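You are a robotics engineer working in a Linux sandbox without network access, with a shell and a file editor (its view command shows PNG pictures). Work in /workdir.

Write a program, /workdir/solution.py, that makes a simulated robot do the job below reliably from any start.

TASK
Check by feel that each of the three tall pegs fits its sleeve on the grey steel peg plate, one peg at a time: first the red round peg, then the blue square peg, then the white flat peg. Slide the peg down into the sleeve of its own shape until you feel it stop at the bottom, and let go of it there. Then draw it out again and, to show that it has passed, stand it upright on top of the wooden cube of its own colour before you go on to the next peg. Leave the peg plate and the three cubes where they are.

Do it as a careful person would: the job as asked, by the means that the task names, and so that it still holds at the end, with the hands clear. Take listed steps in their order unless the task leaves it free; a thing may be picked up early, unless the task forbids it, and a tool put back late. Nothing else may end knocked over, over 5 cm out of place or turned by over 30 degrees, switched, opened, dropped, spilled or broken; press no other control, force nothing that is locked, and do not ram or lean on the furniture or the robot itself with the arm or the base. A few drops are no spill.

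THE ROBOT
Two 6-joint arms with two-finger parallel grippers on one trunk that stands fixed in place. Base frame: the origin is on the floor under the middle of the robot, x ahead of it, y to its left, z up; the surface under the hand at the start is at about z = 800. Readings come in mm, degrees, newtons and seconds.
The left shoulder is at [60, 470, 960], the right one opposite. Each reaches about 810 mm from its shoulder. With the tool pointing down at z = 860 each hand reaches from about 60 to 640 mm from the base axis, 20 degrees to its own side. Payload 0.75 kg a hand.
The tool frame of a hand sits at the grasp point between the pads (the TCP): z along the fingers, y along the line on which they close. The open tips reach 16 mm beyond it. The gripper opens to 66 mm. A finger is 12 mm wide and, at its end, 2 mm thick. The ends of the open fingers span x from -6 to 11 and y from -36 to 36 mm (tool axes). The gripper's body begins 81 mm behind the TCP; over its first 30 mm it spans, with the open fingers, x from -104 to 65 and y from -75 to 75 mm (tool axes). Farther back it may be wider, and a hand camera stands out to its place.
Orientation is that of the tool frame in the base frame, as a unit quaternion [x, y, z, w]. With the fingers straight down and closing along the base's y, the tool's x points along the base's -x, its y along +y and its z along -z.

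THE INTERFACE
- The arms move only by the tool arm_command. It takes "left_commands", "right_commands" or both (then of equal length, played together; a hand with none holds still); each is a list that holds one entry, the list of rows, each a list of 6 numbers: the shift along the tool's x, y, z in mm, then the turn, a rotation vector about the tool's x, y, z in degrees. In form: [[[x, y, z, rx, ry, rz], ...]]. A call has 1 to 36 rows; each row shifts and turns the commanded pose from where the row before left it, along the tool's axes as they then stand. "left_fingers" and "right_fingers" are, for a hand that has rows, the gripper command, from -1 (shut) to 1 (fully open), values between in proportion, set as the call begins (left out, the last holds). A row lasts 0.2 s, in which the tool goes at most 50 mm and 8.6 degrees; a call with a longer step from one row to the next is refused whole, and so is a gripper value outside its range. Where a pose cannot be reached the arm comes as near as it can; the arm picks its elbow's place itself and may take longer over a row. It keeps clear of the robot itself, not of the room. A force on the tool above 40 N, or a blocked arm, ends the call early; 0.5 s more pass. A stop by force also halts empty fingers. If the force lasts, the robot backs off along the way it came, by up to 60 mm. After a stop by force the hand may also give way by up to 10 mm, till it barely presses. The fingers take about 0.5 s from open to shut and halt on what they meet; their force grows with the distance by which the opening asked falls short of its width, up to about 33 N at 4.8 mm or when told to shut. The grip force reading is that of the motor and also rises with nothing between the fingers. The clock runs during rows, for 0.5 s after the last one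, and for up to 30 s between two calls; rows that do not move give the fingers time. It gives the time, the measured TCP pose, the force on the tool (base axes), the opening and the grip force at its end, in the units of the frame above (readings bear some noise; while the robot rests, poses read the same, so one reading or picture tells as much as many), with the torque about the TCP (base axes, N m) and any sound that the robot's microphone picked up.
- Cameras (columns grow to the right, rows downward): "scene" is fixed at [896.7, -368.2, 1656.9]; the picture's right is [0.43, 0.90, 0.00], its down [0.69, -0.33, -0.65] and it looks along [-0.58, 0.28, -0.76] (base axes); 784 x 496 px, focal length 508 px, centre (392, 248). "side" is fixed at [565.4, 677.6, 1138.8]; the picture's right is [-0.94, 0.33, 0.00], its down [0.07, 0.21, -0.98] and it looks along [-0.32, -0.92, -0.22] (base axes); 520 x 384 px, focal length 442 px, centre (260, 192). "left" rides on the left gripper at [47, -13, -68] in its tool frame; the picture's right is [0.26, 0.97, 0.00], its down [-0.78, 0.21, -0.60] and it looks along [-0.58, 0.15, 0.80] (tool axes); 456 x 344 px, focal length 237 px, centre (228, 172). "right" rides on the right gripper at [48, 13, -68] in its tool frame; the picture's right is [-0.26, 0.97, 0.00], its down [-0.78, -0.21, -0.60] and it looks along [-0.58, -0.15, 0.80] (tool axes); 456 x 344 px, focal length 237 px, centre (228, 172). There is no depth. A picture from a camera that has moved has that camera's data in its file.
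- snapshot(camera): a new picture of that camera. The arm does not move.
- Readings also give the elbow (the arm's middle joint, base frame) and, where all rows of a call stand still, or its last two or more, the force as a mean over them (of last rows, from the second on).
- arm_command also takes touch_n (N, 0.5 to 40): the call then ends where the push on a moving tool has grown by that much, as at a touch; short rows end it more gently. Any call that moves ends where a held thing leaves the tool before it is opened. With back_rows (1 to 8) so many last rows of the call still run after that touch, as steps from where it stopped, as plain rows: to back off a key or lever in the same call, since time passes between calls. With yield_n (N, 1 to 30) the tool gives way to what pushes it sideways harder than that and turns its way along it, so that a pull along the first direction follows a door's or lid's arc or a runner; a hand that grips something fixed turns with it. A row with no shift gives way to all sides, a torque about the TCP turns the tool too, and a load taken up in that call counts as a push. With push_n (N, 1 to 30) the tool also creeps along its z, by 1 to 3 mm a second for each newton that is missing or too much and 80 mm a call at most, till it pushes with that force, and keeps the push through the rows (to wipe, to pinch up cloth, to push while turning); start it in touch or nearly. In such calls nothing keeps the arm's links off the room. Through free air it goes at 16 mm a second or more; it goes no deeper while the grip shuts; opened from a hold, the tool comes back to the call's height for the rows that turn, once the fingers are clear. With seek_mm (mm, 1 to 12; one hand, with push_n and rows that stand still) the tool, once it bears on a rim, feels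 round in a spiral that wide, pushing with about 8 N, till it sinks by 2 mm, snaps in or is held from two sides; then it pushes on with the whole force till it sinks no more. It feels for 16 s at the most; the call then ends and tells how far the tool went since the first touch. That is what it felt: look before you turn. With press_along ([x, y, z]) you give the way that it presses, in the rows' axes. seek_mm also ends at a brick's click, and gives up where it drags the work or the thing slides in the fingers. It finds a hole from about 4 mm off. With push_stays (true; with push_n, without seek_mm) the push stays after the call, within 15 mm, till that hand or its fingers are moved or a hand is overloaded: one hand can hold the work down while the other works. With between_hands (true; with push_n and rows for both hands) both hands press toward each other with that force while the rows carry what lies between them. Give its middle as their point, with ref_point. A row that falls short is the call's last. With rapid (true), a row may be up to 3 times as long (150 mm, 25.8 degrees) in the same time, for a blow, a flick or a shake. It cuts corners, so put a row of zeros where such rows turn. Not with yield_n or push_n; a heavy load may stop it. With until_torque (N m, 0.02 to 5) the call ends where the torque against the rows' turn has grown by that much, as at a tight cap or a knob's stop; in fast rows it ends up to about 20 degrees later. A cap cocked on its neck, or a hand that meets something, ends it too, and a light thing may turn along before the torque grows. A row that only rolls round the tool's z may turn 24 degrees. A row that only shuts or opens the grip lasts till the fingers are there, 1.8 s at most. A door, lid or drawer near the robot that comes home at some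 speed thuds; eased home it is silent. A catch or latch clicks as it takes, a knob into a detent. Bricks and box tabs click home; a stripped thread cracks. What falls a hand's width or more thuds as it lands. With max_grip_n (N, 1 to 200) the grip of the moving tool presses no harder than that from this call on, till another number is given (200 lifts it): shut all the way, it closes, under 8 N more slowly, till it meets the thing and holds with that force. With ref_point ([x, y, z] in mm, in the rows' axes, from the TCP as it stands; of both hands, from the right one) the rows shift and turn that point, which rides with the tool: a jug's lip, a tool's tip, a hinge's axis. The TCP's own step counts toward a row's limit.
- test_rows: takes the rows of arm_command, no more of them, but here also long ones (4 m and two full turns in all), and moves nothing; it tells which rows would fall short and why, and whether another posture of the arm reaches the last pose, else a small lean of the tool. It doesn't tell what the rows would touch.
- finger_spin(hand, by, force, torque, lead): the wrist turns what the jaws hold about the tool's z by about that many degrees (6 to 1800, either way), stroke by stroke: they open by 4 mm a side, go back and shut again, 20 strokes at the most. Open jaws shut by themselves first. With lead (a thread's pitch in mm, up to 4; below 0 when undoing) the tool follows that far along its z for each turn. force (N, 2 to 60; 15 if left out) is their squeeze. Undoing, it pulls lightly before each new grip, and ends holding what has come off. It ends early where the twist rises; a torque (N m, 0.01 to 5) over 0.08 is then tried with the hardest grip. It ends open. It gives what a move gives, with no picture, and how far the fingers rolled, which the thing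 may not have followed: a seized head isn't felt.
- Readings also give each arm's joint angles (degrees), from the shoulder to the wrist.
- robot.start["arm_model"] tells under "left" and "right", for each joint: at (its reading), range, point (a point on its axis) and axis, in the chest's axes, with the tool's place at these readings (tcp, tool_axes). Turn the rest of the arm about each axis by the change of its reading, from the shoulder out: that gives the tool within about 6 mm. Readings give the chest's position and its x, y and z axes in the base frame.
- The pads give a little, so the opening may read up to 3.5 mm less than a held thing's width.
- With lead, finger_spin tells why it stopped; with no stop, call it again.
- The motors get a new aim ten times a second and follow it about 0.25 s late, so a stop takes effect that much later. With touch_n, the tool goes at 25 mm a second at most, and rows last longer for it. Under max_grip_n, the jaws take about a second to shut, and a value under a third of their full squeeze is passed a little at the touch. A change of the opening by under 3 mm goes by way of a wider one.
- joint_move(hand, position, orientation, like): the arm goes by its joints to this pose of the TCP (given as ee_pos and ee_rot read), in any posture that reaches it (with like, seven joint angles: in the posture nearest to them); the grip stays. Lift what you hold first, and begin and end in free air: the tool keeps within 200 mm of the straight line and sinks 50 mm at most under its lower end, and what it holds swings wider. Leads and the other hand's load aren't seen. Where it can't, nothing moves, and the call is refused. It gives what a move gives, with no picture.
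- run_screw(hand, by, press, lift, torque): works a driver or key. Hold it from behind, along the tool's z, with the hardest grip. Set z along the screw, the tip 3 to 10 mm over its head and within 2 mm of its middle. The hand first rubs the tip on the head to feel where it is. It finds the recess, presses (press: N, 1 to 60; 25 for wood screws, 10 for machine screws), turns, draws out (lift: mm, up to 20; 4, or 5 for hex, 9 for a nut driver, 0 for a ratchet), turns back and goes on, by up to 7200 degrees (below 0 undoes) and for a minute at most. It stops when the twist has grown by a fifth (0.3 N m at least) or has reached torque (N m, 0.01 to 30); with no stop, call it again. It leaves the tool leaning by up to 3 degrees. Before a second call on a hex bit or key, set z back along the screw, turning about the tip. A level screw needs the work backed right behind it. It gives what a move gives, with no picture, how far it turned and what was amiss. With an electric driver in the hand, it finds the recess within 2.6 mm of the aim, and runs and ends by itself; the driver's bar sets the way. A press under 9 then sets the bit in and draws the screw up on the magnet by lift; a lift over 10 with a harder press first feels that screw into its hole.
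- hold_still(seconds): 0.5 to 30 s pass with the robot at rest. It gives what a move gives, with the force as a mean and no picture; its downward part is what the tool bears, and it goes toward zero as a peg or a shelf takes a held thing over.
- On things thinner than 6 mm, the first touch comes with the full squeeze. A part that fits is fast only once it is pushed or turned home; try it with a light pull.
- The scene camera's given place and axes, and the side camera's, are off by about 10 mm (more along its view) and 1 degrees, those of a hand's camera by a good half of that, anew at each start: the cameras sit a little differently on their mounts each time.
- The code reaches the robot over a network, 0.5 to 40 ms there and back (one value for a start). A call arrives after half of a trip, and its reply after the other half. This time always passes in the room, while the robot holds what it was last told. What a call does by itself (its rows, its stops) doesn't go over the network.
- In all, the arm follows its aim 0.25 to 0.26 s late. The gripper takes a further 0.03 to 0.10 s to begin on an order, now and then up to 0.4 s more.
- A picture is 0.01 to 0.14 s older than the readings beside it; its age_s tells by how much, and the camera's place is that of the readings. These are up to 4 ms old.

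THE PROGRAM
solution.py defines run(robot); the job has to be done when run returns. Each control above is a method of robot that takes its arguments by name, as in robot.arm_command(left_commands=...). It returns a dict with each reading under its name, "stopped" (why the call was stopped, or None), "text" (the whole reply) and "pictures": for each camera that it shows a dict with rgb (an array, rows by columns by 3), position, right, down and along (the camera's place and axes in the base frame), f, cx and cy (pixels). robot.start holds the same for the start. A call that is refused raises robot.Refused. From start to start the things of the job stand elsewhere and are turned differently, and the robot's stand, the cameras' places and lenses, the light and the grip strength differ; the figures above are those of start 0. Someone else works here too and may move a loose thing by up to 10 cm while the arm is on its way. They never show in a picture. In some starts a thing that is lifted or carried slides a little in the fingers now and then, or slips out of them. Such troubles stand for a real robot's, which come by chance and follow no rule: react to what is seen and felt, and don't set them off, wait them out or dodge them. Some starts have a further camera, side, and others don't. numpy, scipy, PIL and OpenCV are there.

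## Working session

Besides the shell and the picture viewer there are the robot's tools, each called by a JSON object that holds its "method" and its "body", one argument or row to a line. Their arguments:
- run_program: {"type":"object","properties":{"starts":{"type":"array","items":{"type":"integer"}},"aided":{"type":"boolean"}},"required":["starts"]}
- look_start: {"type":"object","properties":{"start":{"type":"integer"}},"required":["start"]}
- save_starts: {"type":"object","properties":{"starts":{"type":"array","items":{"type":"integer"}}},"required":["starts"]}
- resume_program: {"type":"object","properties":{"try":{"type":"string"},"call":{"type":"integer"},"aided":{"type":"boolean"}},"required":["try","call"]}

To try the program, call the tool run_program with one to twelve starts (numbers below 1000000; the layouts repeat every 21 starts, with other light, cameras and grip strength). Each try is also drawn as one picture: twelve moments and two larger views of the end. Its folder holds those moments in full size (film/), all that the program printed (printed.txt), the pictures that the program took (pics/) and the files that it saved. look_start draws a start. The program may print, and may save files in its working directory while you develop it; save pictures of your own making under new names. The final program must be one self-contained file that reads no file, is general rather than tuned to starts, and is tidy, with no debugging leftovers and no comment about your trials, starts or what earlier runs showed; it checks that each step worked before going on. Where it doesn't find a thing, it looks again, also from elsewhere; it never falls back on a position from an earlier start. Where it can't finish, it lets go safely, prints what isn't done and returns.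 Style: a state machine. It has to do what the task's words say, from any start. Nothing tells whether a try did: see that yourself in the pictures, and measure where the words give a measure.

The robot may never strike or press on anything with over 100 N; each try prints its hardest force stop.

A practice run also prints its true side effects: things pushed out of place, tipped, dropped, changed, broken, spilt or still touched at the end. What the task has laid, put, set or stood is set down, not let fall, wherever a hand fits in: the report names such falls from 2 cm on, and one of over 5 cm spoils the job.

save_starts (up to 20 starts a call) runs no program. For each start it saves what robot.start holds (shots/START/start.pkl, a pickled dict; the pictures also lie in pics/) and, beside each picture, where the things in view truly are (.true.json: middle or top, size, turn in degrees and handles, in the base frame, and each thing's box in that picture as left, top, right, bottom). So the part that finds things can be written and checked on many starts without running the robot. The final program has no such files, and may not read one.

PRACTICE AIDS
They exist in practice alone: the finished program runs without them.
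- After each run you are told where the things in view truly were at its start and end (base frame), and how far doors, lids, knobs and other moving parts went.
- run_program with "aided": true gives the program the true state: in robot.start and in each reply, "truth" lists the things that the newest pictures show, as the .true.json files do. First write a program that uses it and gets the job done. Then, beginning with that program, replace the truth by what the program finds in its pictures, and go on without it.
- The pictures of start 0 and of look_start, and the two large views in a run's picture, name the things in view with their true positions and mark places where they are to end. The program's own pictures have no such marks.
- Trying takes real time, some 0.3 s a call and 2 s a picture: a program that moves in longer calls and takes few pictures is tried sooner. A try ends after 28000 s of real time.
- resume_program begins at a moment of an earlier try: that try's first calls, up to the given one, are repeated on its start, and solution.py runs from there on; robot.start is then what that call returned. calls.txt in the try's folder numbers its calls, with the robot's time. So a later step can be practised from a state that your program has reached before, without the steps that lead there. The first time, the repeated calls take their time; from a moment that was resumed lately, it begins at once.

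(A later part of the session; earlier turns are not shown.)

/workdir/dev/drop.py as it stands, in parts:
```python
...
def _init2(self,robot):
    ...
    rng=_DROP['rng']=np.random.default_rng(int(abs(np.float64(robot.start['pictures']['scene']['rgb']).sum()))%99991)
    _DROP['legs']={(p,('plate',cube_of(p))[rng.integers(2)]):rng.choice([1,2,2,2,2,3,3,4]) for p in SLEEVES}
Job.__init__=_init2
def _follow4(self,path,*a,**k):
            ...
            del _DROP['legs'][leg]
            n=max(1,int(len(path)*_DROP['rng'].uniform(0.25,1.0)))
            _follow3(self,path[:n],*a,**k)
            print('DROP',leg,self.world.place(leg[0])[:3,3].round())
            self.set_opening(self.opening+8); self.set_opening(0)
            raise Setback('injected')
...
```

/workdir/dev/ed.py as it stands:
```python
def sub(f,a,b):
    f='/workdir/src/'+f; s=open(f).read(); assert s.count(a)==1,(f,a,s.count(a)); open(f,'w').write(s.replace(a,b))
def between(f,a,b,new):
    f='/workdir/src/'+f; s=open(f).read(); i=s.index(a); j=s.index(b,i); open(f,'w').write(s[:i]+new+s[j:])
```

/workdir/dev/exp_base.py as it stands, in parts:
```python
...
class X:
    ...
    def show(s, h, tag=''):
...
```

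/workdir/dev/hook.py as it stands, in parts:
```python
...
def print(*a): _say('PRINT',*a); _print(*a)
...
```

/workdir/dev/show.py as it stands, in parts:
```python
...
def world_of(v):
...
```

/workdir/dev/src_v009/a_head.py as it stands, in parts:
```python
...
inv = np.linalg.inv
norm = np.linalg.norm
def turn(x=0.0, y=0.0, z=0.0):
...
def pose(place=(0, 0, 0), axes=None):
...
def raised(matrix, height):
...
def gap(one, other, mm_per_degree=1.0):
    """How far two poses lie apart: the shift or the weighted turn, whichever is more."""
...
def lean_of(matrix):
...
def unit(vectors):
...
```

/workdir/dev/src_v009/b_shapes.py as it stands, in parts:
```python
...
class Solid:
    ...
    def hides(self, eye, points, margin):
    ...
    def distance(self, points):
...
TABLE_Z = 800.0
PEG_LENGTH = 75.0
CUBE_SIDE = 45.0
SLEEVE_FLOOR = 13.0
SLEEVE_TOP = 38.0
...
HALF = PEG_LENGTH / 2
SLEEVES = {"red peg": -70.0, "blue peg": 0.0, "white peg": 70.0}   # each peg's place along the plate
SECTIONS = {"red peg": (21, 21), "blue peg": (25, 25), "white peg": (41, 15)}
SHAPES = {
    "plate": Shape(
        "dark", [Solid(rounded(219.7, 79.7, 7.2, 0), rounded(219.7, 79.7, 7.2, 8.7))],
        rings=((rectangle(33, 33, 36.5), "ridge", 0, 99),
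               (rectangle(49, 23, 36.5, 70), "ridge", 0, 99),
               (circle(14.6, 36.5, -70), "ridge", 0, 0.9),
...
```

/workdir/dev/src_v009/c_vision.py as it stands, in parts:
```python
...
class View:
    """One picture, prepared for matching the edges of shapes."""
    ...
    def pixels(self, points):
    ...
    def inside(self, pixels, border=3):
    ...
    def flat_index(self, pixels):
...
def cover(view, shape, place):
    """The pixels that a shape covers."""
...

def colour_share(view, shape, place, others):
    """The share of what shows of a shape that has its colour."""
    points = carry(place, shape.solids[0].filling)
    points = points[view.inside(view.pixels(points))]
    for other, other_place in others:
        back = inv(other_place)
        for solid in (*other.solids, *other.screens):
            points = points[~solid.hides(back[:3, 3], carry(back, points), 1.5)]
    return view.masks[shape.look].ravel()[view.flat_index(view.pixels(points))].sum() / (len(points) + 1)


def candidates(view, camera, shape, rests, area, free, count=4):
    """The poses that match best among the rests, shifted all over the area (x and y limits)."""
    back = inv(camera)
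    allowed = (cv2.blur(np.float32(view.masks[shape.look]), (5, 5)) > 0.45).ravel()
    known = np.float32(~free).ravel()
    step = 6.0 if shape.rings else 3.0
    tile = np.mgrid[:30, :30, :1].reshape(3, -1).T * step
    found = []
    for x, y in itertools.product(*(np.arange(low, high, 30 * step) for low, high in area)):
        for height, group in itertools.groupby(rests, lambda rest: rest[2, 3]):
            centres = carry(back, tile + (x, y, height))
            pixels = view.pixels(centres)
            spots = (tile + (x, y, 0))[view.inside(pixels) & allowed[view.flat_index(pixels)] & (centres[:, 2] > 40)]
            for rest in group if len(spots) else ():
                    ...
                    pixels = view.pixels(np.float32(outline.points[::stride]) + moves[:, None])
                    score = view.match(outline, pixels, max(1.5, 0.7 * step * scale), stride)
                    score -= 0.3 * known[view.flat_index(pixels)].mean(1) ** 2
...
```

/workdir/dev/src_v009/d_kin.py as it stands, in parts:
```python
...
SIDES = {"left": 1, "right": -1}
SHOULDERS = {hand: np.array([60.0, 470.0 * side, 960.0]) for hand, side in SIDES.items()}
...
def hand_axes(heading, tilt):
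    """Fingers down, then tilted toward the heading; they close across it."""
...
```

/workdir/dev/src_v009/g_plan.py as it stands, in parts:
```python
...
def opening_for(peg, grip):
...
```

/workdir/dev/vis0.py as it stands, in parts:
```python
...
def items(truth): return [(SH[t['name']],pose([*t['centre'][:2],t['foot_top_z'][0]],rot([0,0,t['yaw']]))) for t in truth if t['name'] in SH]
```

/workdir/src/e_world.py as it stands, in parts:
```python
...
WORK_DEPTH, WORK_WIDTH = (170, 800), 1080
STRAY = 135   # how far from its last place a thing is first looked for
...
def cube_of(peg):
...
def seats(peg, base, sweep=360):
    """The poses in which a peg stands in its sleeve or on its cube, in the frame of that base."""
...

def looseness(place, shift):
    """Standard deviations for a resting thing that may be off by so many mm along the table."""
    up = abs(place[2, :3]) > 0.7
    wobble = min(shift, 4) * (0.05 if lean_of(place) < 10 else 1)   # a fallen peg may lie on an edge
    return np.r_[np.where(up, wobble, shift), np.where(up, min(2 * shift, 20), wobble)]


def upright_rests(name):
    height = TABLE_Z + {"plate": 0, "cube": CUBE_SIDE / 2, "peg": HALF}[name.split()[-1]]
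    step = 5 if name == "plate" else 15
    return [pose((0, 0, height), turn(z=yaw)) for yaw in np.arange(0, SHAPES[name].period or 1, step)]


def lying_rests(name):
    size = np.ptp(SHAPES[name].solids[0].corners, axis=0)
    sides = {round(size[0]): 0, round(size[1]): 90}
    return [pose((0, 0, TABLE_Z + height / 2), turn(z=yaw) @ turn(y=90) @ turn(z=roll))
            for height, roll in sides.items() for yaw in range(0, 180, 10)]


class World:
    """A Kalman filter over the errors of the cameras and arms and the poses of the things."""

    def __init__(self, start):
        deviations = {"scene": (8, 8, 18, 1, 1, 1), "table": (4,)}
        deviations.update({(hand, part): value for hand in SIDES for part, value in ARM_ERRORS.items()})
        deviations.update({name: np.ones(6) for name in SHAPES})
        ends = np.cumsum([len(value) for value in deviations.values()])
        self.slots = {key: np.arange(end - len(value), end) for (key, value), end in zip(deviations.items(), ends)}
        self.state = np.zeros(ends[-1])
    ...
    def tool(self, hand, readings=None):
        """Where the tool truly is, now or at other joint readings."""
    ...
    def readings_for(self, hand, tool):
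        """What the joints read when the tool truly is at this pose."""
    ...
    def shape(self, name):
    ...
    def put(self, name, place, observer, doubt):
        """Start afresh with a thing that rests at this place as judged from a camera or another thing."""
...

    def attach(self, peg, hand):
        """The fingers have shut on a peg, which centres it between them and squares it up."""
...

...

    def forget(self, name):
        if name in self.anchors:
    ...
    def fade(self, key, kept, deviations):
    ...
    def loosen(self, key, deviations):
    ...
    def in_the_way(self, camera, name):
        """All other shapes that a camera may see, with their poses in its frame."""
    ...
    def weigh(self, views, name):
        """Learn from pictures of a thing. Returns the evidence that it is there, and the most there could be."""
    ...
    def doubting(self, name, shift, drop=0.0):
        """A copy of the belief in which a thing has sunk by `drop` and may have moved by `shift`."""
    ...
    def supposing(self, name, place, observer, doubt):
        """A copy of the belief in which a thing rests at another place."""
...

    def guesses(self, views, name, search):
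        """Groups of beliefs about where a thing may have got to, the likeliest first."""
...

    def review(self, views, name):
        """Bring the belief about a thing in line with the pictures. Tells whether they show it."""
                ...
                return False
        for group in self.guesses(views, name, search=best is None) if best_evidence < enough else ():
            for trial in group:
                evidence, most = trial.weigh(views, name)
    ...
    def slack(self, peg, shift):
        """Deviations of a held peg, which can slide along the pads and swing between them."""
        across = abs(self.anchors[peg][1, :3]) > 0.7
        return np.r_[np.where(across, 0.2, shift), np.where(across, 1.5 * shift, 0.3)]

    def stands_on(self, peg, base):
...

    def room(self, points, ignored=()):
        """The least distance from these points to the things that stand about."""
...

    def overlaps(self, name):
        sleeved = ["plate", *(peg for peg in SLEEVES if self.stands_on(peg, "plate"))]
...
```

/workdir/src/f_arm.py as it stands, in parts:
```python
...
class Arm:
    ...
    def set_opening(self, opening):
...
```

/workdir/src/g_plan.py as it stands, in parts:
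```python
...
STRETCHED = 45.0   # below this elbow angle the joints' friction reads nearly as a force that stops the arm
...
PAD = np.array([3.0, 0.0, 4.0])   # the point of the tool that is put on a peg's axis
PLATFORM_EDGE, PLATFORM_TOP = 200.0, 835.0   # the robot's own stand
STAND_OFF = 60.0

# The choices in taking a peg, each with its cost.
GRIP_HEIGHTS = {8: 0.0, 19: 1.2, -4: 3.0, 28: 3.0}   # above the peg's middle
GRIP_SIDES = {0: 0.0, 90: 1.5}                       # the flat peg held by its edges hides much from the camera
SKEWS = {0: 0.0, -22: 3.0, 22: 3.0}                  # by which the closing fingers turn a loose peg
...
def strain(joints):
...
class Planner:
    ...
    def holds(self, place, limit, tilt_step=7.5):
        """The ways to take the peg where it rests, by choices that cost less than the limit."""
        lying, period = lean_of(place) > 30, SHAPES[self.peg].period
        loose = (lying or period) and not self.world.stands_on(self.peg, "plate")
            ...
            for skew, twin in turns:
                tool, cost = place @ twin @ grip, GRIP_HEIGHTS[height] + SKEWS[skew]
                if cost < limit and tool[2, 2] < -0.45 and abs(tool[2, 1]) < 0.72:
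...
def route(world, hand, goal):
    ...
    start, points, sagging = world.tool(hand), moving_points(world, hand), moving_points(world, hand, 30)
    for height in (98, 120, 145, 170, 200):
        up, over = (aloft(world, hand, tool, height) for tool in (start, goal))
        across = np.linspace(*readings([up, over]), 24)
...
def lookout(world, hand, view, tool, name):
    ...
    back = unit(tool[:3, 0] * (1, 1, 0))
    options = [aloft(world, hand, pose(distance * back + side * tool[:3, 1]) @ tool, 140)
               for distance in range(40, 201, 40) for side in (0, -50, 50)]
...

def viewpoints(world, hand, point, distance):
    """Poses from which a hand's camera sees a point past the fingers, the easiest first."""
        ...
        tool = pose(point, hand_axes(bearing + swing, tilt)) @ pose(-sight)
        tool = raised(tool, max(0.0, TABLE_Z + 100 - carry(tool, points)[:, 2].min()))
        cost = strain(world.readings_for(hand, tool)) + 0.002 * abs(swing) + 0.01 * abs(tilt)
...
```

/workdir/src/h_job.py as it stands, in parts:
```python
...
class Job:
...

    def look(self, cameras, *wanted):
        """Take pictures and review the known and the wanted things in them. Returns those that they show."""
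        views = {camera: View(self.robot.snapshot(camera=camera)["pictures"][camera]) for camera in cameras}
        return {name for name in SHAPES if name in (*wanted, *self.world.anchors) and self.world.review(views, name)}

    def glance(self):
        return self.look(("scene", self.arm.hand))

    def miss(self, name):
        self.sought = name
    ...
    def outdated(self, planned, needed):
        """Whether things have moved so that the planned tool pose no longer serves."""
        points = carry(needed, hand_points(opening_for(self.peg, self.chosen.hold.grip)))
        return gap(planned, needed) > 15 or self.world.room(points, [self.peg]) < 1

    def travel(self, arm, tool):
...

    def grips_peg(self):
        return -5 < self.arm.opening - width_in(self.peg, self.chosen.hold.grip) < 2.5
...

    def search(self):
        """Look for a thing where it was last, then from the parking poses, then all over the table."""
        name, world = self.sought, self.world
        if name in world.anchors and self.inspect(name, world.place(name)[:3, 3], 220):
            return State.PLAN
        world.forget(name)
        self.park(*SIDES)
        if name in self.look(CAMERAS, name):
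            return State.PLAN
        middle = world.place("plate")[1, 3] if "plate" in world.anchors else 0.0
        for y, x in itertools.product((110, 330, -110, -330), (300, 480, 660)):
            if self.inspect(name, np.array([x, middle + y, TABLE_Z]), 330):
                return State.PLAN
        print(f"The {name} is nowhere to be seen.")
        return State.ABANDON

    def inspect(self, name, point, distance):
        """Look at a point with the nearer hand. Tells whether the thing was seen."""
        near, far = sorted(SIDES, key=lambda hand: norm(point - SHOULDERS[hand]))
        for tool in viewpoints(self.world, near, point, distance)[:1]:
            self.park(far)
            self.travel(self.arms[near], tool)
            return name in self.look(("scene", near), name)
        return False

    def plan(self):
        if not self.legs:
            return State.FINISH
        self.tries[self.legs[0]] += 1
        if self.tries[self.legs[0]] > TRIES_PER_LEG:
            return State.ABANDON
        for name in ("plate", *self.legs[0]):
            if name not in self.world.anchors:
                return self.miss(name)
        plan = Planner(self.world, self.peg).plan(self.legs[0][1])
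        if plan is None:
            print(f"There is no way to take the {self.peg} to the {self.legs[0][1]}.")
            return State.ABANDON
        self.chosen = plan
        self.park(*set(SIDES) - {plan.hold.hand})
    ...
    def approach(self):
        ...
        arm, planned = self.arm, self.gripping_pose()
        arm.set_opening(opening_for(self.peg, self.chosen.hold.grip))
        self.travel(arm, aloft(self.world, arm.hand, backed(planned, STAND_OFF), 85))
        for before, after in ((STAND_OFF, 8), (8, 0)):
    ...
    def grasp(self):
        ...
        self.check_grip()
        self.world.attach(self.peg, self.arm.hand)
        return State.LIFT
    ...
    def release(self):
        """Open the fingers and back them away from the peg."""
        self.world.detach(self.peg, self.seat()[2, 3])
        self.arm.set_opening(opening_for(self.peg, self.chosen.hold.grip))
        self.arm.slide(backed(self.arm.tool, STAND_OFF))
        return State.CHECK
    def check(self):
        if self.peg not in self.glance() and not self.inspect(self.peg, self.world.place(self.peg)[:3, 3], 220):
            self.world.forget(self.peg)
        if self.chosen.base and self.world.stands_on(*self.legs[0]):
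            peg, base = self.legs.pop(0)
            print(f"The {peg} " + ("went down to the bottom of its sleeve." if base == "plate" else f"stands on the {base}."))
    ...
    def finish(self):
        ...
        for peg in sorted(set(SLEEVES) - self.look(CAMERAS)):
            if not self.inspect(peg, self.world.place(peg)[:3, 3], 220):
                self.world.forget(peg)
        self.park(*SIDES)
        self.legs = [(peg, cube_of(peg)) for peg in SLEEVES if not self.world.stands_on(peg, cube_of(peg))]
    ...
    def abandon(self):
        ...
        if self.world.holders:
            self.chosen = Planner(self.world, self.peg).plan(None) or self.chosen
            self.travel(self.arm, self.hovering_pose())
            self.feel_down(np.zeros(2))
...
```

```bash
cd /workdir && export OMP_NUM_THREADS=1; cat > /tmp/e4.py <<'EOF'
from ed import *
between('g_plan.py','        lying, period = lean_of','                tool, cost = place @ twin','''        period = SHAPES[self.peg].period
        loose = (period or lean_of(place) > 30) and not self.world.stands_on(self.peg, "plate")
        turns = list(itertools.product(twins(self.peg, place), SKEWS if loose else (0,)))
        found = []
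        for hand, side, height, tilt in itertools.product(
                SIDES, GRIP_SIDES if period == 180 else (0,), GRIP_HEIGHTS, np.arange(-60, 91, tilt_step)):
            grip = pose((0, 0, height), hand_axes(side, tilt)) @ pose(-PAD)
            options = []
            for twin, skew in turns:
                twin = twin @ pose((0, 0, height), turn(*skew * (place @ twin)[2, :3])) @ pose((0, 0, -height))
''')
between('e_world.py','    def attach','    def forget','''    def attach(self, peg, hand, twin):
        """The fingers have shut on a peg, which centres it between them and squares it up."""
        place = inv(self.tool(hand)) @ self.place(peg) @ twin
        across = place[:3, np.argmax(abs(place[1, :3]))]
        squaring = Rotation.align_vectors([[0, np.sign(across[1]), 0]], [across])[0].as_matrix()
        self.holders[peg] = hand
        self.anchors[peg] = pose(place[:3, 3] * (1, 0, 1), squaring @ place[:3, :3])
        self.fade(peg, 0.0, self.slack(peg, 1.0) + 0.2)

    def detach(self, peg, place):
        self.put(peg, place, self.holders[peg], 1.2)
        self.loosen(peg, (0, 0, 0.5, 0.5, 0.5, 0))

''')
sub('e_world.py','np.where(across, 0.2, shift), np.where(across, 1.5 * shift, 0.3)]','np.where(across, 0.2 + shift / 20, shift), np.where(across, 1.5 * shift, 0.2 + shift / 5)]')
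# rests
between('e_world.py','def looseness','class World','''def looseness(place, shift):
    """Standard deviations for a resting thing that may be off by so many mm along the table."""
    up = abs(place[2, :3]) > 0.7
    wobble = min(shift, 4) * 0.05 if lean_of(place) < 10 else min(shift, 7)   # a fallen peg may be propped up
    return np.r_[np.where(up, wobble, shift), np.where(up, min(2 * shift, 20), wobble)]


def upright_rests(name, level=0.0):
    height = TABLE_Z + level + {"plate": 0, "cube": CUBE_SIDE / 2, "peg": HALF}[name.split()[-1]]
    step = 5 if name == "plate" else 15
    return [pose((0, 0, height), turn(z=yaw)) for yaw in np.arange(0, SHAPES[name].period or 1, step)]


def lying_rests(peg, level=0.0, lean=90):
    reach = turn(y=-lean)[2, ::2]
    return [pose((0, 0, TABLE_Z + level + reach @ (thickness / 2, HALF)), turn(z=yaw) @ turn(y=lean) @ turn(z=roll))
            for thickness, roll in dict(zip(SECTIONS[peg], (0, 90))).items()
            for yaw in range(0, 180 if lean == 90 else 360, 12)]


def propped_rests(peg):
    """Rests of a peg that has landed on or against another thing."""
    rests = [rest for level in (SLEEVE_FLOOR - 2, SLEEVE_TOP, CUBE_SIDE) for rest in upright_rests(peg, level)]
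    for level, lean in ((9, 90), (SLEEVE_TOP, 90), (0, 79), (3, 65), (5, 50), (5, 35), (24, 18)):
        rests += lying_rests(peg, level, lean)
    return rests


''')
between('e_world.py','    def guesses','    def review','''    def shifts(self, name):
        """Groups of beliefs in which a thing has moved a little, the likeliest first."""
        if name in self.anchors:
            yield [self.doubting(name, shift) for shift in (3, 9)]
        if name in self.holders:
            yield [self.doubting(name, 6, drop) for drop in (15, 32)]

    def leaps(self, views, name, thorough):
        """Groups of beliefs in which a thing rests somewhere else, the likeliest first."""
        if name in self.anchors:
            area = [(middle - STRAY, middle + STRAY) for middle in self.place(name)[:2, 3]]
        else:
            middle = self.place("plate")[1, 3] if "plate" in self.anchors else 0.0
            area = (WORK_DEPTH, (middle - WORK_WIDTH / 2, middle + WORK_WIDTH / 2))
        step = 6.0 if name == "plate" else 3.0
        tiles = [np.mgrid[:30, :30, :1].reshape(3, -1).T * step + (x, y, 0)
                 for x, y in itertools.product(*(np.arange(low, high, 30 * step) for low, high in area))]
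        frees = {camera: ~np.any([cover(view, *other) for other in self.in_the_way(camera, name)], axis=0)
                 for camera, view in views.items()}

        def matches(rests, tiles):
            return [self.supposing(name, place, camera, 4) for camera, view in views.items()
                    for place in candidates(view, self.camera(camera), SHAPES[name], rests, tiles, frees[camera])]

        bases = [base for base in ("plate", cube_of(name)) if name in SLEEVES and base in self.anchors]
        yield matches(upright_rests(name), tiles) + [
            self.supposing(name, self.place(base) @ seat, base, 1.5 if base == "plate" else 5)
            for base in bases for seat in seats(name, base, SHAPES[name].period or 1)[::2]]
        if thorough and name in SLEEVES:
            beside = [tile[self.distances(tile + (0, 0, TABLE_Z + 5), [name]) < HALF] for tile in tiles]
            yield matches(lying_rests(name), tiles) + matches(propped_rests(name), beside)

''')
sub('e_world.py','def review(self, views, name):','def review(self, views, name, thorough=False):')
sub('e_world.py','''        for group in self.guesses(views, name, search=best is None) if best_evidence < enough else ():
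''','''        leaps = () if best or name in self.holders else self.leaps(views, name, thorough)
        for group in itertools.chain(self.shifts(name), leaps) if best_evidence < enough else ():
''')
between('e_world.py','    def room','    def overlaps','''    def distances(self, points, ignored=()):
        """From each point to the nearest of the things that stand about."""
        least = np.full(len(points), np.inf)
        for name in set(self.anchors) - set(self.holders) - set(ignored):
            local = carry(inv(self.place(name)), points)
            near = np.flatnonzero(norm(local, axis=1) < (180 if name == "plate" else 100))
            for solid in (*SHAPES[name].solids, *SHAPES[name].screens) if len(near) else ():
                least[near] = np.minimum(least[near], solid.distance(local[near]))
        return least

    def room(self, points, ignored=()):
        return self.distances(points, ignored).min()

''')
sub('c_vision.py','''def candidates(view, camera, shape, rests, area, free, count=4):
    """The poses that match best among the rests, shifted all over the area (x and y limits)."""''','''def candidates(view, camera, shape, rests, tiles, free, count=4):
    """The poses that match best among the rests, each shifted to all points of the tiles."""''')
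sub('c_vision.py','''    step = 6.0 if shape.rings else 3.0
    tile = np.mgrid[:30, :30, :1].reshape(3, -1).T * step
    found = []
    for x, y in itertools.product(*(np.arange(low, high, 30 * step) for low, high in area)):
''','''    leeway = 4.2 if shape.rings else 2.1
    found = []
    for tile in tiles:
''')
sub('c_vision.py','tile + (x, y, height)','tile + (0, 0, height)')
sub('c_vision.py','(tile + (x, y, 0))[','tile[')
sub('c_vision.py','0.7 * step * scale','leeway * scale')
between('c_vision.py','def colour_share','def candidates','''def colour_share(view, shape, place, others):
    """The share of what shows of a shape that has its colour. Little counts in front of a like thing."""
    points = carry(place, shape.solids[0].filling)
    weights = view.inside(view.pixels(points)) * 1.0
    for other, other_place in others:
        back = inv(other_place)
        for solid in (*other.solids, *other.screens):
            weights[solid.hides(back[:3, 3], carry(back, points), 1.5)] = 0
            if other.look == shape.look != "dark":
                weights[solid.hides(back[:3, 3], carry(back, 9 * points), 0.5)] *= 0.05
    return weights @ view.masks[shape.look].ravel()[view.flat_index(view.pixels(points))] / (weights.sum() + 0.5)


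''')
# job
sub('h_job.py','''    def look(self, cameras, *wanted):
        """Take pictures and review the known and the wanted things in them. Returns those that they show."""
        views = {camera: View(self.robot.snapshot(camera=camera)["pictures"][camera]) for camera in cameras}
        return {name for name in SHAPES if name in (*wanted, *self.world.anchors) and self.world.review(views, name)}
''','''    def look(self, cameras, *wanted):
        """Take pictures and review the known and the wanted things in them. Returns those that they show."""
        views = {camera: View(self.robot.snapshot(camera=camera)["pictures"][camera]) for camera in cameras}
        return {name for name in SHAPES if name in (*wanted, *self.world.anchors)
                and self.world.review(views, name, thorough=wanted == (name,))}
''')
sub('h_job.py','''        points = carry(needed, hand_points(opening_for(self.peg, self.chosen.hold.grip)))
        return gap(planned, needed) > 15 or self.world.room(points, [self.peg]) < 1
''','''        points = carry(needed, hand_points(self.chosen.hold.span + min(MARGINS)))
        return gap(planned, needed) > 15 or self.world.room(points, [self.peg]) < 0
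''')
sub('h_job.py','arm.set_opening(opening_for(self.peg, self.chosen.hold.grip))\n        self.travel','self.open_for(planned)\n        self.travel')
sub('h_job.py','''    def grips_peg(self):''','''    def open_for(self, tool):
        self.arm.set_opening(crowding(self.world, self.peg, tool, self.chosen.hold.span)[1])

    def grips_peg(self):''')
sub('h_job.py','self.world.attach(self.peg, self.arm.hand)','self.world.attach(self.peg, self.arm.hand, self.chosen.hold.twin)')
sub('h_job.py','''        self.world.detach(self.peg, self.seat()[2, 3])
        self.arm.set_opening(opening_for(self.peg, self.chosen.hold.grip))
''','''        self.world.detach(self.peg, pose(self.foot() * (1, 1, 0)) @ self.seat())
        self.open_for(self.arm.tool)
''')
EOF
PYTHONPATH=dev python3 /tmp/e4.py; cat > dev/t_lying.py <<'EOF'
# planner coverage for random lying pegs near the carry paths
import sys; sys.path.insert(0,'dev')
from show import *
rng=np.random.default_rng(int(sys.argv[1]))
for r in sys.argv[2:]:
    w0=world_of(pickle.load(open(r+'/log.pkl','rb'))['looks'][1]['after'])
    for peg in SLEEVES:
        w=copy.deepcopy(w0); base=('plate',cube_of(peg))[rng.integers(2)]
        if peg not in w.anchors or cube_of(peg) not in w.anchors: continue
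        a=(w.place('plate')@seats(peg,'plate')[0])[:2,3]; b=w.place(peg if base=='plate' else base)[:2,3]
        while True:
            R=lying_rests(peg,9*(rng.random()<.3)); R=R[rng.integers(len(R))]; u=np.clip(rng.uniform(-.3,1.3),0,1)
            P=pose((*(a+u*(b-a)+rng.normal(0,45,2)),0))@R; w.anchors[peg]=P; w.state[w.slots[peg]]=0
            pts=carry(P,SHAPES[peg].solids[0].skin); room=w.room(pts,[peg]); on=pts[:,2].min()>806
            if room>0.5 and pts[:,0].min()>200 and (not on or w.room([P[:3,3]*(1,1,0)+(0,0,805)],[peg])<-2): break
        o=[]; t=time.time()
        for k in range(4):
            p=Planner(w,peg).plan(base)
            if not p: o.append('NONE'); break
            g=p.hold.grip; o.append('%s%s t%.0f h%.0f %sc%.0f'%(p.hold.hand[0].upper(),'' if p.base else '*' if lean_of(p.seat)<30 else '_',np.degrees(np.arctan2(-g[2,0],-g[2,2])),carry(g,PAD)[2],'S '*int(p.hold.span>width_in(peg,g)),p.cost))
            w.anchors[peg]=(w.place(p.base) if p.base else np.eye(4))@p.seat
            if p.base: break
        print(r[-2:],peg[0],base[-4:],P[:3,3].round().astype(int),'room %.0f'%min(room,99),' | '.join(o),'%.0fs'%(time.time()-t),flush=True)
EOF
(timeout 560 python3 dev/t_lying.py 1 runs/010_start2[1-6] > /tmp/a.txt & timeout 560 python3 dev/t_lying.py 2 runs/010_start2[7-9] runs/010_start3? > /tmp/b.txt; wait); cat /tmp/a.txt /tmp/b.txt
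```

```text
21 r late [ 255 -105  810] room 12 L* t68 h21 c10 | R t7 h8 c0 14s
21 b cube [579 -67 812] room 10 L* t-45 h32 c18 | R t53 h8 c3 7s
21 w cube [ 474 -113  830] room 1 R t90 h19 S c13 6s
22 r cube [431 166 810] room 92 L t68 h10 c4 0s
22 b late [333 -80 812] room 40 R* t68 h9 c8 | R t15 h8 c0 6s
22 w cube [463 -42 820] room 18 R t-45 h8 c3 0s
23 r late [267  35 810] room 16 L* t75 h20 c10 | L t15 h8 c0 19s
23 b late [ 364 -135  812] room 25 R* t53 h9 c5 | R t7 h8 c0 6s
23 w late [492 -28 808] room 16 L t-38 h18 S c14 11s
24 r cube [326 246 810] room 48 L t68 h10 c5 1s
24 b late [430  52 812] room 14 R* t-53 h11 c8 | L t7 h8 c0 6s
24 w cube [529  93 820] room 8 L t68 h8 c6 3s
25 r late [318 387 810] room 99 L* t53 h11 c6 | L t7 h8 c0 11s
25 b late [244  12 812] room 67 L* t68 h9 c9 | L t15 h8 c0 9s
25 w cube [438  43 820] room 25 L t68 h8 c4 0s
26 r late [262 182 810] room 41 L* t-45 h14 S c9 | L t7 h8 c0 21s
26 b cube [317 146 812] room 6 L t90 h8 c8 7s
26 w cube [413 -42 820] room 42 R t68 h8 c4 0s
27 r cube [653 107 810] room 61 L t60 h21 c13 11s
27 b late [ 401 -153  812] room 41 R* t-45 h12 c6 | R t7 h8 c0 5s
27 w cube [ 365 -163  820] room 12 R t68 h28 S c10 10s
28 r cube [622 185 810] room 38 L t-45 h14 c4 0s
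28 b cube [335  36 812] room 6 R t75 h9 c8 17s
28 w cube [ 550 -144  808] room 31 R t-60 h13 c5 4s
29 r late [346 225 810] room 3 L* t75 h20 c10 | L t7 h8 c0 18s
29 b late [332  74 812] room 16 L* t68 h20 c8 | L t15 h8 c0 9s
29 w late [ 423 -163  808] room 99 R* t53 h24 c8 | L t7 h8 c0 9s
30 r cube [274 233 820] room 3 L t75 h28 S c11 14s
30 b cube [400  95 812] room 28 L t68 h9 c4 0s
30 w late [474 -36 808] room 99 R* t-45 h17 S c10 | L t7 h8 c0 8s
31 r cube [225  28 810] room 5 L t-60 h22 c13 17s
31 b late [ 363 -105  812] room 99 R* t-45 h12 S c9 | L t7 h8 c0 4s
31 w late [476 146 820] room 32 L* t68 h8 c11 | L t7 h8 c0 8s
32 r cube [439  74 810] room 12 L t60 h10 S c7 14s
32 b late [ 359 -115  812] room 14 R* t68 h20 S c12 | R t15 h8 c1 10s
32 w cube [ 312 -109  820] room 30 R t75 h8 c6 2s
```

```bash
cd /workdir && export OMP_NUM_THREADS=1; cat > /tmp/e5.py <<'EOF'
from ed import *
sub('h_job.py','thorough=wanted == (name,))','thorough=name == self.sought)')
sub('e_world.py','''"""Groups of beliefs in which a thing rests somewhere else, the likeliest first."""''','''"""One group of beliefs in which a thing rests somewhere else; a thorough one includes fallen pegs."""''')
between('e_world.py','        bases = [base for base','    def review','''        trials = matches(upright_rests(name), tiles)
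        for base in {"plate", cube_of(name)} & set(self.anchors) if name in SLEEVES else ():
            trials += [self.supposing(name, self.place(base) @ seat, base, 1.5 if base == "plate" else 5)
                       for seat in seats(name, base, SHAPES[name].period or 1)[::2]]
        if thorough and name in SLEEVES:
            beside = [tile[self.distances(tile + (0, 0, TABLE_Z + 5), [name]) < HALF] for tile in tiles]
            trials += matches(lying_rests(name), tiles) + matches(propped_rests(name), beside)
        yield trials

''')
sub('g_plan.py','''    for height in (98, 120, 145, 170, 200):
''','''    for height in (98, 115, ABOVE_ALL, 165, 200) if hand in world.holders.values() else (ABOVE_ALL, 165, 200):
''')
sub('g_plan.py','''STAND_OFF = 60.0
''','''STAND_OFF = 60.0
ABOVE_ALL = CUBE_SIDE + PEG_LENGTH + 18
''')
sub('g_plan.py','TABLE_Z + 100 - carry(tool, points)','TABLE_Z + ABOVE_ALL - carry(tool, points)')
sub('g_plan.py','@ tool, 140)','@ tool, ABOVE_ALL)')
sub('h_job.py','''        for y, x in itertools.product((110, 330, -110, -330), (300, 480, 660)):
            if self.inspect(name, np.array([x, middle + y, TABLE_Z]), 330):
                return State.PLAN
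''','''        stops = [(*point[:2], 260) for other, point in world.letdowns if other == name][-1:]
        stops += [(x, middle + y, 330) for y in (110, 330, -110, -330) for x in (300, 480, 660)]
        for x, y, distance in stops:
            if self.inspect(name, np.array([x, y, TABLE_Z]), distance):
                return State.PLAN
''')
sub('h_job.py','''            self.world.forget(self.peg)
            self.arm.set_opening(opening_for(self.peg, self.chosen.hold.grip))
''','''            self.world.forget(self.peg)
            self.arm.set_opening(max(self.arm.opening, self.chosen.hold.span) + min(MARGINS))
''')
sub('h_job.py','''            self.chosen = Planner(self.world, self.peg).plan(None) or self.chosen
''','''            place = self.world.place(self.peg)
            below = raised(place, TABLE_Z - carry(place, SHAPES[self.peg].solids[0].corners)[:, 2].min())
            self.chosen = Planner(self.world, self.peg).plan(None) or Plan(0.0, self.chosen.hold, None, below)
''')
EOF
PYTHONPATH=dev python3 /tmp/e5.py; grep -n "opening_for" src/*.py dev/hook.py; cat > dev/t_fallen.py <<'EOF'
# thorough search on logged looks: runs/X k:peg ...
import sys; sys.path.insert(0,'dev')
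from show import *
for a in sys.argv[1:]:
    if 'runs' in a: D=pickle.load(open(a+'/log.pkl','rb')); r=a; continue
    k,n=a.split(':'); n=n+' peg'; L=D['looks'][int(k)]; w=world_of(L['after']); w.anchors.pop(n,None); w.letdowns=[]
    t=time.time(); V={c:View(p) for c,p in L['pics'].items()}; ok=w.review(V,n,True); T=L['truth'].get(n)
    print(r[5:],a,list(V),ok and (w.place(n)[:3,3].round(),round(lean_of(w.place(n))),'%.2f/%.2f'%w.weigh(V,n)),T and (T['centre'],T['tilt']),'%.0fs'%(time.time()-t),flush=True)
EOF
python3 dev/t_fallen.py runs/011_start33 33:blue 34:blue 37:blue 38:blue 41:blue 42:blue 72:white 73:white > /tmp/a.txt & python3 dev/t_fallen.py runs/011_start34 {4,5,6,11,12}:red runs/011_start35 {32,33,34}:blue runs/011_start37 10:red; wait; cat /tmp/a.txt
```

```text
011_start33 33:blue ['scene', 'left', 'right'] False ([385.0, 55.0, 875.0], 0) 4s
011_start33 34:blue ['scene', 'left'] (array([402., 170., 871.]), 20, '0.38/0.50') ([385.0, 55.0, 875.0], 0) 4s
011_start33 37:blue ['scene', 'left', 'right'] (array([417., 183., 875.]), 19, '0.29/0.46') ([303.0, -10.0, 819.0], 99) 4s
011_start33 38:blue ['scene', 'left'] (array([402., 171., 872.]), 20, '0.35/0.50') ([303.0, -10.0, 819.0], 99) 3s
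011_start33 41:blue ['scene', 'left'] False ([303.0, -10.0, 819.0], 99) 3s
011_start33 42:blue ['scene', 'left'] False ([303.0, -10.0, 819.0], 99) 4s
011_start33 72:white ['scene', 'right'] (array([501., -74., 803.]), 83, '0.52/0.62') ([500.0, -71.0, 807.0], 90) 14s
011_start33 73:white ['scene', 'right'] (array([500., -75., 807.]), 88, '0.72/0.78') ([500.0, -71.0, 807.0], 90) 14sTraceback (most recent call last):
  File "/workdir/dev/t_fallen.py", line 7, in <module>
    t=time.time(); V={c:View(p) for c,p in L['pics'].items()}; ok=w.review(V,n,True); T=L['truth'].get(n)
                                                                  ~~~~~~~~^^^^^^^^^^
  File "/workdir/src/e_world.py", line 286, in review
    for group in itertools.chain(self.shifts(name), leaps) if best_evidence < enough else ():
                 ^^^^^^^^^^^^^^^^^^^^^^^^^^^^^^^^^^^^^^^^^^^^^^^^^^^^^^^^^^^^^^^^^^^^^^^^^^^
  File "/workdir/src/e_world.py", line 246, in shifts
    yield [self.doubting(name, 6, drop) for drop in (15, 32)]
           ~~~~~~~~~~~~~^^^^^^^^^^^^^^^
  File "/workdir/src/e_world.py", line 231, in doubting
    trial.state[self.slots[name][:3]] -= drop * self.place(name)[2, :3]
                                                ~~~~~~~~~~^^^^^^
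  File "/workdir/src/e_world.py", line 99, in place
    own = self.anchors[name] @ from_twist(self.part(name))
          ~~~~~~~~~~~~^^^^^^
KeyError: 'red peg'
```

```bash
cd /workdir && export OMP_NUM_THREADS=1; cat > /tmp/e6.py <<'EOF'
from ed import *
between('c_vision.py','def colour_share','def candidates','''def colour_share(view, shape, place, others):
    """The share of what shows of a shape that has its colour. In front of a like thing, colour proves nothing."""
    points = carry(place, shape.solids[0].filling)
    shown, alike = view.inside(view.pixels(points)), np.zeros(len(points), bool)
    for other, other_place in others:
        back = inv(other_place)
        for solid in (*other.solids, *other.screens):
            shown &= ~solid.hides(back[:3, 3], carry(back, points), 1.5)
            if other.look == shape.look != "dark":
                alike |= solid.hides(back[:3, 3], carry(back, 9 * points), 1.0)
    hits = view.masks[shape.look].ravel()[view.flat_index(view.pixels(points))]
    weights = shown * np.where(alike, 0.15, 1)
    return weights @ np.where(alike, 0.4, hits) / (weights.sum() + 1)


''')
sub('e_world.py','''        frees = {camera: ~np.any([cover(view, *other) for other in self.in_the_way(camera, name)], axis=0)
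                 for camera, view in views.items()}
''','''        frees = {camera: ~np.any([cover(view, shape, place) for shape, place in self.in_the_way(camera, name)
                                  if not (thorough and shape is SHAPES["plate"])], axis=0)
                 for camera, view in views.items()}
''')
EOF
PYTHONPATH=dev python3 /tmp/e6.py; sed -i 's/w.anchors.pop(n,None);/w.anchors.pop(n,None); w.holders.pop(n,None);/' dev/t_fallen.py
python3 dev/t_fallen.py runs/011_start33 {34,37,38,39,40,48,49,50,51}:blue > /tmp/a.txt & python3 dev/t_fallen.py runs/011_start34 {4,5,6,11,12}:red runs/011_start35 {32,33,34}:blue runs/011_start37 10:red; wait; cat /tmp/a.txt
```

```text
011_start34 4:red ['scene', 'left'] False ([261.0, -104.0, 923.0], 1) 4s
011_start34 5:red ['scene', 'left', 'right'] False ([257.0, -90.0, 867.0], 23) 6s
011_start34 6:red ['scene', 'left'] False ([257.0, -90.0, 867.0], 23) 2s
011_start34 11:red ['scene', 'right'] False ([257.0, -90.0, 867.0], 23) 3s
011_start34 12:red ['scene', 'right'] (array([ 219., -110.,  841.]), 36, '0.27/0.39') ([257.0, -90.0, 867.0], 23) 2s
011_start35 32:blue ['scene', 'left'] (array([371., 106., 850.]), 89, '0.39/0.44') ([360.0, 114.0, 822.0], 90) 3s
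011_start35 33:blue ['scene', 'left'] (array([371., 106., 850.]), 89, '0.39/0.44') ([360.0, 114.0, 822.0], 90) 2s
011_start35 34:blue ['scene', 'left'] (array([352., 117., 824.]), 90, '0.79/0.87') ([360.0, 114.0, 822.0], 90) 6s
011_start37 10:red ['scene', 'left', 'right'] (array([205., -89., 811.]), 88, '0.78/0.82') ([207.0, -91.0, 810.0], 90) 5s
011_start33 34:blue ['scene', 'left'] (array([410.,  -3., 837.]), 0, '0.10/0.12') ([385.0, 55.0, 875.0], 0) 4s
011_start33 37:blue ['scene', 'left', 'right'] False ([303.0, -10.0, 819.0], 99) 4s
011_start33 38:blue ['scene', 'left'] False ([303.0, -10.0, 819.0], 99) 3s
011_start33 39:blue ['scene', 'left'] False ([303.0, -10.0, 819.0], 99) 3s
011_start33 40:blue ['scene', 'left'] False ([303.0, -10.0, 819.0], 99) 2s
011_start33 48:blue ['scene', 'left'] False ([303.0, -10.0, 819.0], 99) 4s
011_start33 49:blue ['scene', 'left'] False ([303.0, -10.0, 819.0], 99) 4s
011_start33 50:blue ['scene', 'left'] False ([303.0, -10.0, 819.0], 99) 2s
011_start33 51:blue ['scene', 'left'] False ([303.0, -10.0, 819.0], 99) 4s
```

```bash
cd /workdir && export OMP_NUM_THREADS=1; python3 dev/show.py runs/011_start34 5s 6 12 runs/011_start33 38 48 51; python3 -c "
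import cv2; im=cv2.imread('/tmp/m.png'); cv2.imwrite('/tmp/m.png',cv2.resize(im,None,fx=.75,fy=.75,interpolation=cv2.INTER_AREA))"
```

```text
(no output)
```

View /tmp/m.png

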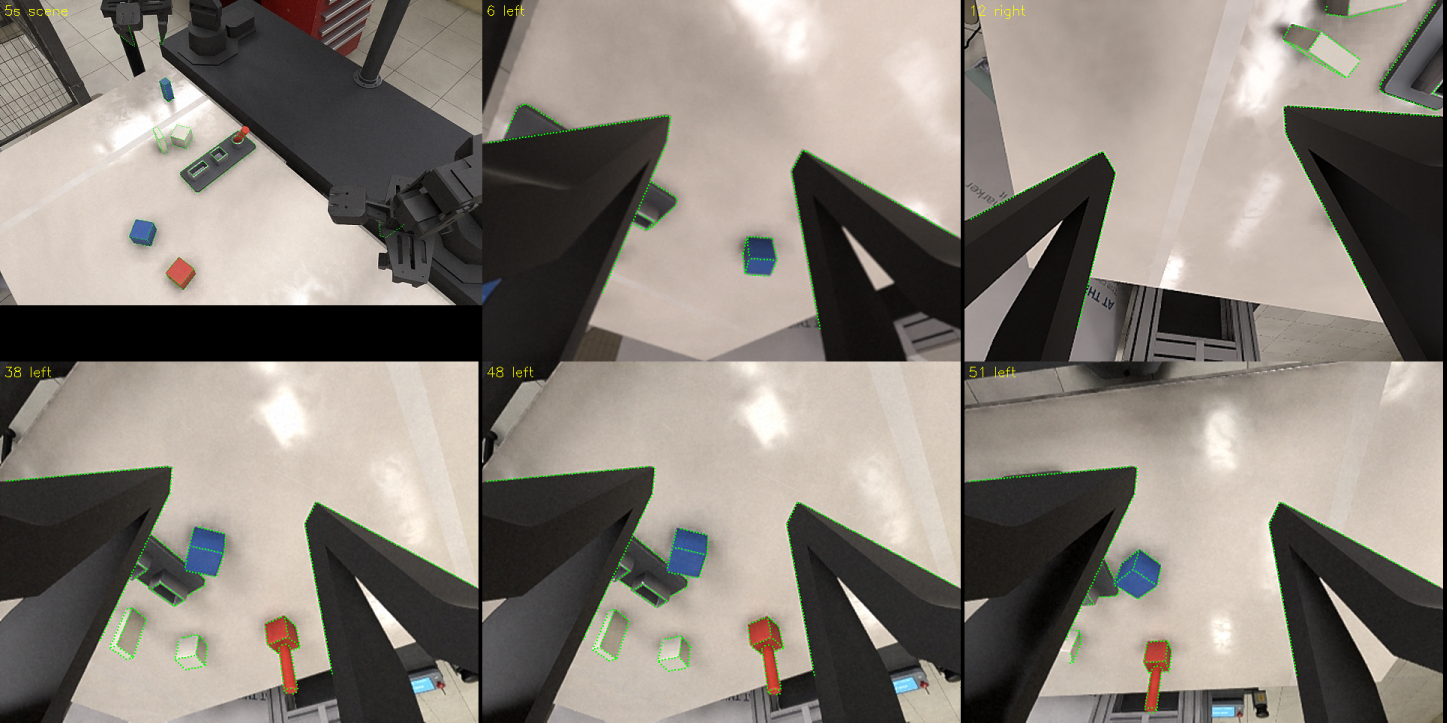

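```bash
cd /workdir && export OMP_NUM_THREADS=1; cat > /tmp/e7.py <<'EOF'
from ed import *
s=open('/workdir/src/g_plan.py').read(); i=s.index('def viewpoints')
open('/workdir/src/g_plan.py','w').write(s[:i]+'''def viewpoints(world, point, distance):
    """Hands and poses from which their cameras see a point past the fingers, from several sides, easiest first."""
    found = []
    for hand, swing in itertools.product(SIDES, (0, -60, 60)):
        bearing = np.degrees(np.arctan2(*(point - SHOULDERS[hand])[1::-1]))
        laden = hand in world.holders.values()
        points, best = moving_points(world, hand), (np.inf,)
        for tilt, side in itertools.product((-15, 0, 15, 30), (-0.4, 0.4) if laden else (0,)):
            sight = carry(world.mounts[hand], distance * unit(np.array([side, -0.3, 1])))
            tool = pose(point, hand_axes(bearing + swing, tilt)) @ pose(-sight)
            tool = raised(tool, max(0.0, TABLE_Z + ABOVE_ALL - carry(tool, points)[:, 2].min()))
            joints = world.readings_for(hand, tool)
            if joints[2] > STRETCHED and tool[0, 3] > 170 and abs(tool[1, 3]) < 480:
                best = cheapest(best, (strain(joints) + 0.002 * abs(swing) + 0.02 * abs(tilt), hand, tool))
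        found += [best] if best[0] < np.inf else []
    return [option[1:] for option in sorted(found, key=lambda option: option[0])[:4]]


''')
between('h_job.py','    def search','    def plan(self)','''    def search(self):
        """Look for a thing where it was last, then from the parking poses, then all over the table."""
        name, world = self.sought, self.world
        if self.confirm(name):
            return State.PLAN
        middle = world.place("plate")[1, 3] if "plate" in world.anchors else 0.0
        stops = [(*point[:2], 270) for other, point in world.letdowns if other == name][-1:] * 3
        stops += [(x, middle + y, 330) for y in (90, -90, 270, -270) for x in (290, 460, 630)] * 2
        self.park(*SIDES)
        if name in self.look(CAMERAS, name) and self.confirm(name):
            return State.PLAN
        for x, y, distance in stops:
            if self.inspect(name, np.array([x, y, TABLE_Z]), distance) and self.confirm(name):
                return State.PLAN
        print(f"The {name} is nowhere to be seen.")
        return State.ABANDON

''')
sub('h_job.py','''    def miss(self, name):''','''    def inspect(self, name, point, distance):
        """Look at a point with a hand's camera, each time from another side. Tells whether the thing was seen."""
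        options = viewpoints(self.world, point, distance)
        if not options:
            return False
        hand, tool = options[self.tries[name] % len(options)]
        self.tries[name] += 1
        self.park(*set(SIDES) - {hand})
        self.travel(self.arms[hand], tool)
        return name in self.look(("scene", hand), name)

    def confirm(self, name):
        """Look closely where a thing is believed to be, and forget that place unless it is seen."""
        if name in self.world.anchors and any(self.inspect(name, self.world.place(name)[:3, 3], 220) for _ in range(3)):
            return True
        self.world.forget(name)
        return False

    def miss(self, name):''')
sub('h_job.py','''        if self.peg not in self.glance() and not self.inspect(self.peg, self.world.place(self.peg)[:3, 3], 220):
            self.world.forget(self.peg)
''','''        if self.peg not in self.glance():
            self.confirm(self.peg)
''')
sub('h_job.py','''            if not self.inspect(peg, self.world.place(peg)[:3, 3], 220):
                self.world.forget(peg)
''','''            self.confirm(peg)
''')
sub('h_job.py','''            print(f"There is no way to take the {self.peg} to the {self.legs[0][1]}.")
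            return State.ABANDON
''','''            print(f"No way is seen to take the {self.peg} to the {self.legs[0][1]}.")
            self.tries[self.legs[0]] += 4
            return self.miss(self.legs[0][1] if self.world.holders else self.peg)
''')
EOF
PYTHONPATH=dev python3 /tmp/e7.py; python3 - <<'EOF'
import sys; sys.path.insert(0,'dev')
from show import *
w=world_of(pickle.load(open('runs/010_start22/log.pkl','rb'))['looks'][1]['after'])
for d in (220,330):
  for x in (200,290,460,630,700,760): print(d,x,[''.join(h[0] for h,_ in viewpoints(w,np.array([x,y,822.]),d)) for y in (0,100,200,300,400,500,560)])
EOF
```

```text
220 200 ['lrlr', 'lllr', 'lllr', 'lll', 'lll', 'l', 'l']
220 290 ['rlrl', 'lllr', 'lllr', 'lll', 'lll', 'l', 'l']
220 460 ['rlrl', 'lllr', 'lll', 'lll', 'lll', 'l', 'l']
220 630 ['rl', 'l', 'l', 'lll', 'lll', 'l', 'l']
220 700 ['', 'l', 'l', 'l', 'l', '', '']
220 760 ['', '', '', 'l', 'l', '', '']
330 200 ['rl', 'llrl', 'lll', 'lll', 'lll', 'l', 'l']
330 290 ['lrrl', 'lllr', 'lllr', 'lllr', 'lll', 'll', 'l']
330 460 ['rlrl', 'llrl', 'lllr', 'lll', 'lll', 'll', 'l']
330 630 ['lr', 'lr', 'll', 'lll', 'll', 'll', 'l']
330 700 ['rl', 'l', 'l', 'l', 'l', 'l', '']
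330 760 ['', 'l', 'l', 'l', 'l', 'l', '']
```

```bash
cd /workdir && export OMP_NUM_THREADS=1; cat > /tmp/e8.py <<'EOF'
from ed import *
between('g_plan.py','        laden = hand in','        found += [best]','''        best = (np.inf,)
        for tilt, side in itertools.product((-15, 0, 15, 30), (-0.4, 0.4) if hand in world.holders.values() else (0,)):
            sight = carry(world.mounts[hand], distance * unit(np.array([side, -0.3, 1])))
            wish = pose(point, hand_axes(bearing + swing, tilt)) @ pose(-sight)
            tool = aloft(world, hand, wish, ABOVE_ALL)
            shortfall = norm((tool - wish)[:2, 3])
            if shortfall < 90 and tool[0, 3] > 170 and -100 < tool[1, 3] * SIDES[hand] < 480:
                cost = strain(world.readings_for(hand, tool)) + 0.002 * abs(swing) + 0.02 * (abs(tilt) + shortfall)
                best = cheapest(best, (cost, hand, tool))
''')
sub('h_job.py','''        if not options:
            return False
''','''        if not options:
            return name in self.overview(name)
''')
sub('h_job.py','''    def inspect(self, name, point, distance):''','''    def overview(self, *wanted):
        self.park(*SIDES)
        return self.look(CAMERAS, *wanted)

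    def inspect(self, name, point, distance):''')
sub('h_job.py','''        self.park(*SIDES)
        self.look(CAMERAS, *SHAPES)
''','''        self.overview(*SHAPES)
''')
sub('h_job.py','''        self.park(*SIDES)
        if name in self.look(CAMERAS, name) and''','''        if name in self.overview(name) and''')
sub('h_job.py','''        self.park(*SIDES)
        for peg in sorted(set(SLEEVES) - self.look(CAMERAS)):''','''        for peg in sorted(set(SLEEVES) - self.overview()):''')
EOF
PYTHONPATH=dev python3 /tmp/e8.py; sed -i 's/self.set_opening(self.opening+8); self.set_opening(0)/self.set_opening(self.opening+8)/; s/rng.choice(\[1,2,2,2,2,3,3,4\])/rng.choice([1,2,2,2,3,3])/; s/uniform(0.25,1.0)/uniform(0.3 if len(path)>9 else 0.8,1.1)/' dev/drop.py; ./build.sh dev dev/drop.py; rm -rf runs/00[2-7]_*
```

```text
1672 solution.py
```

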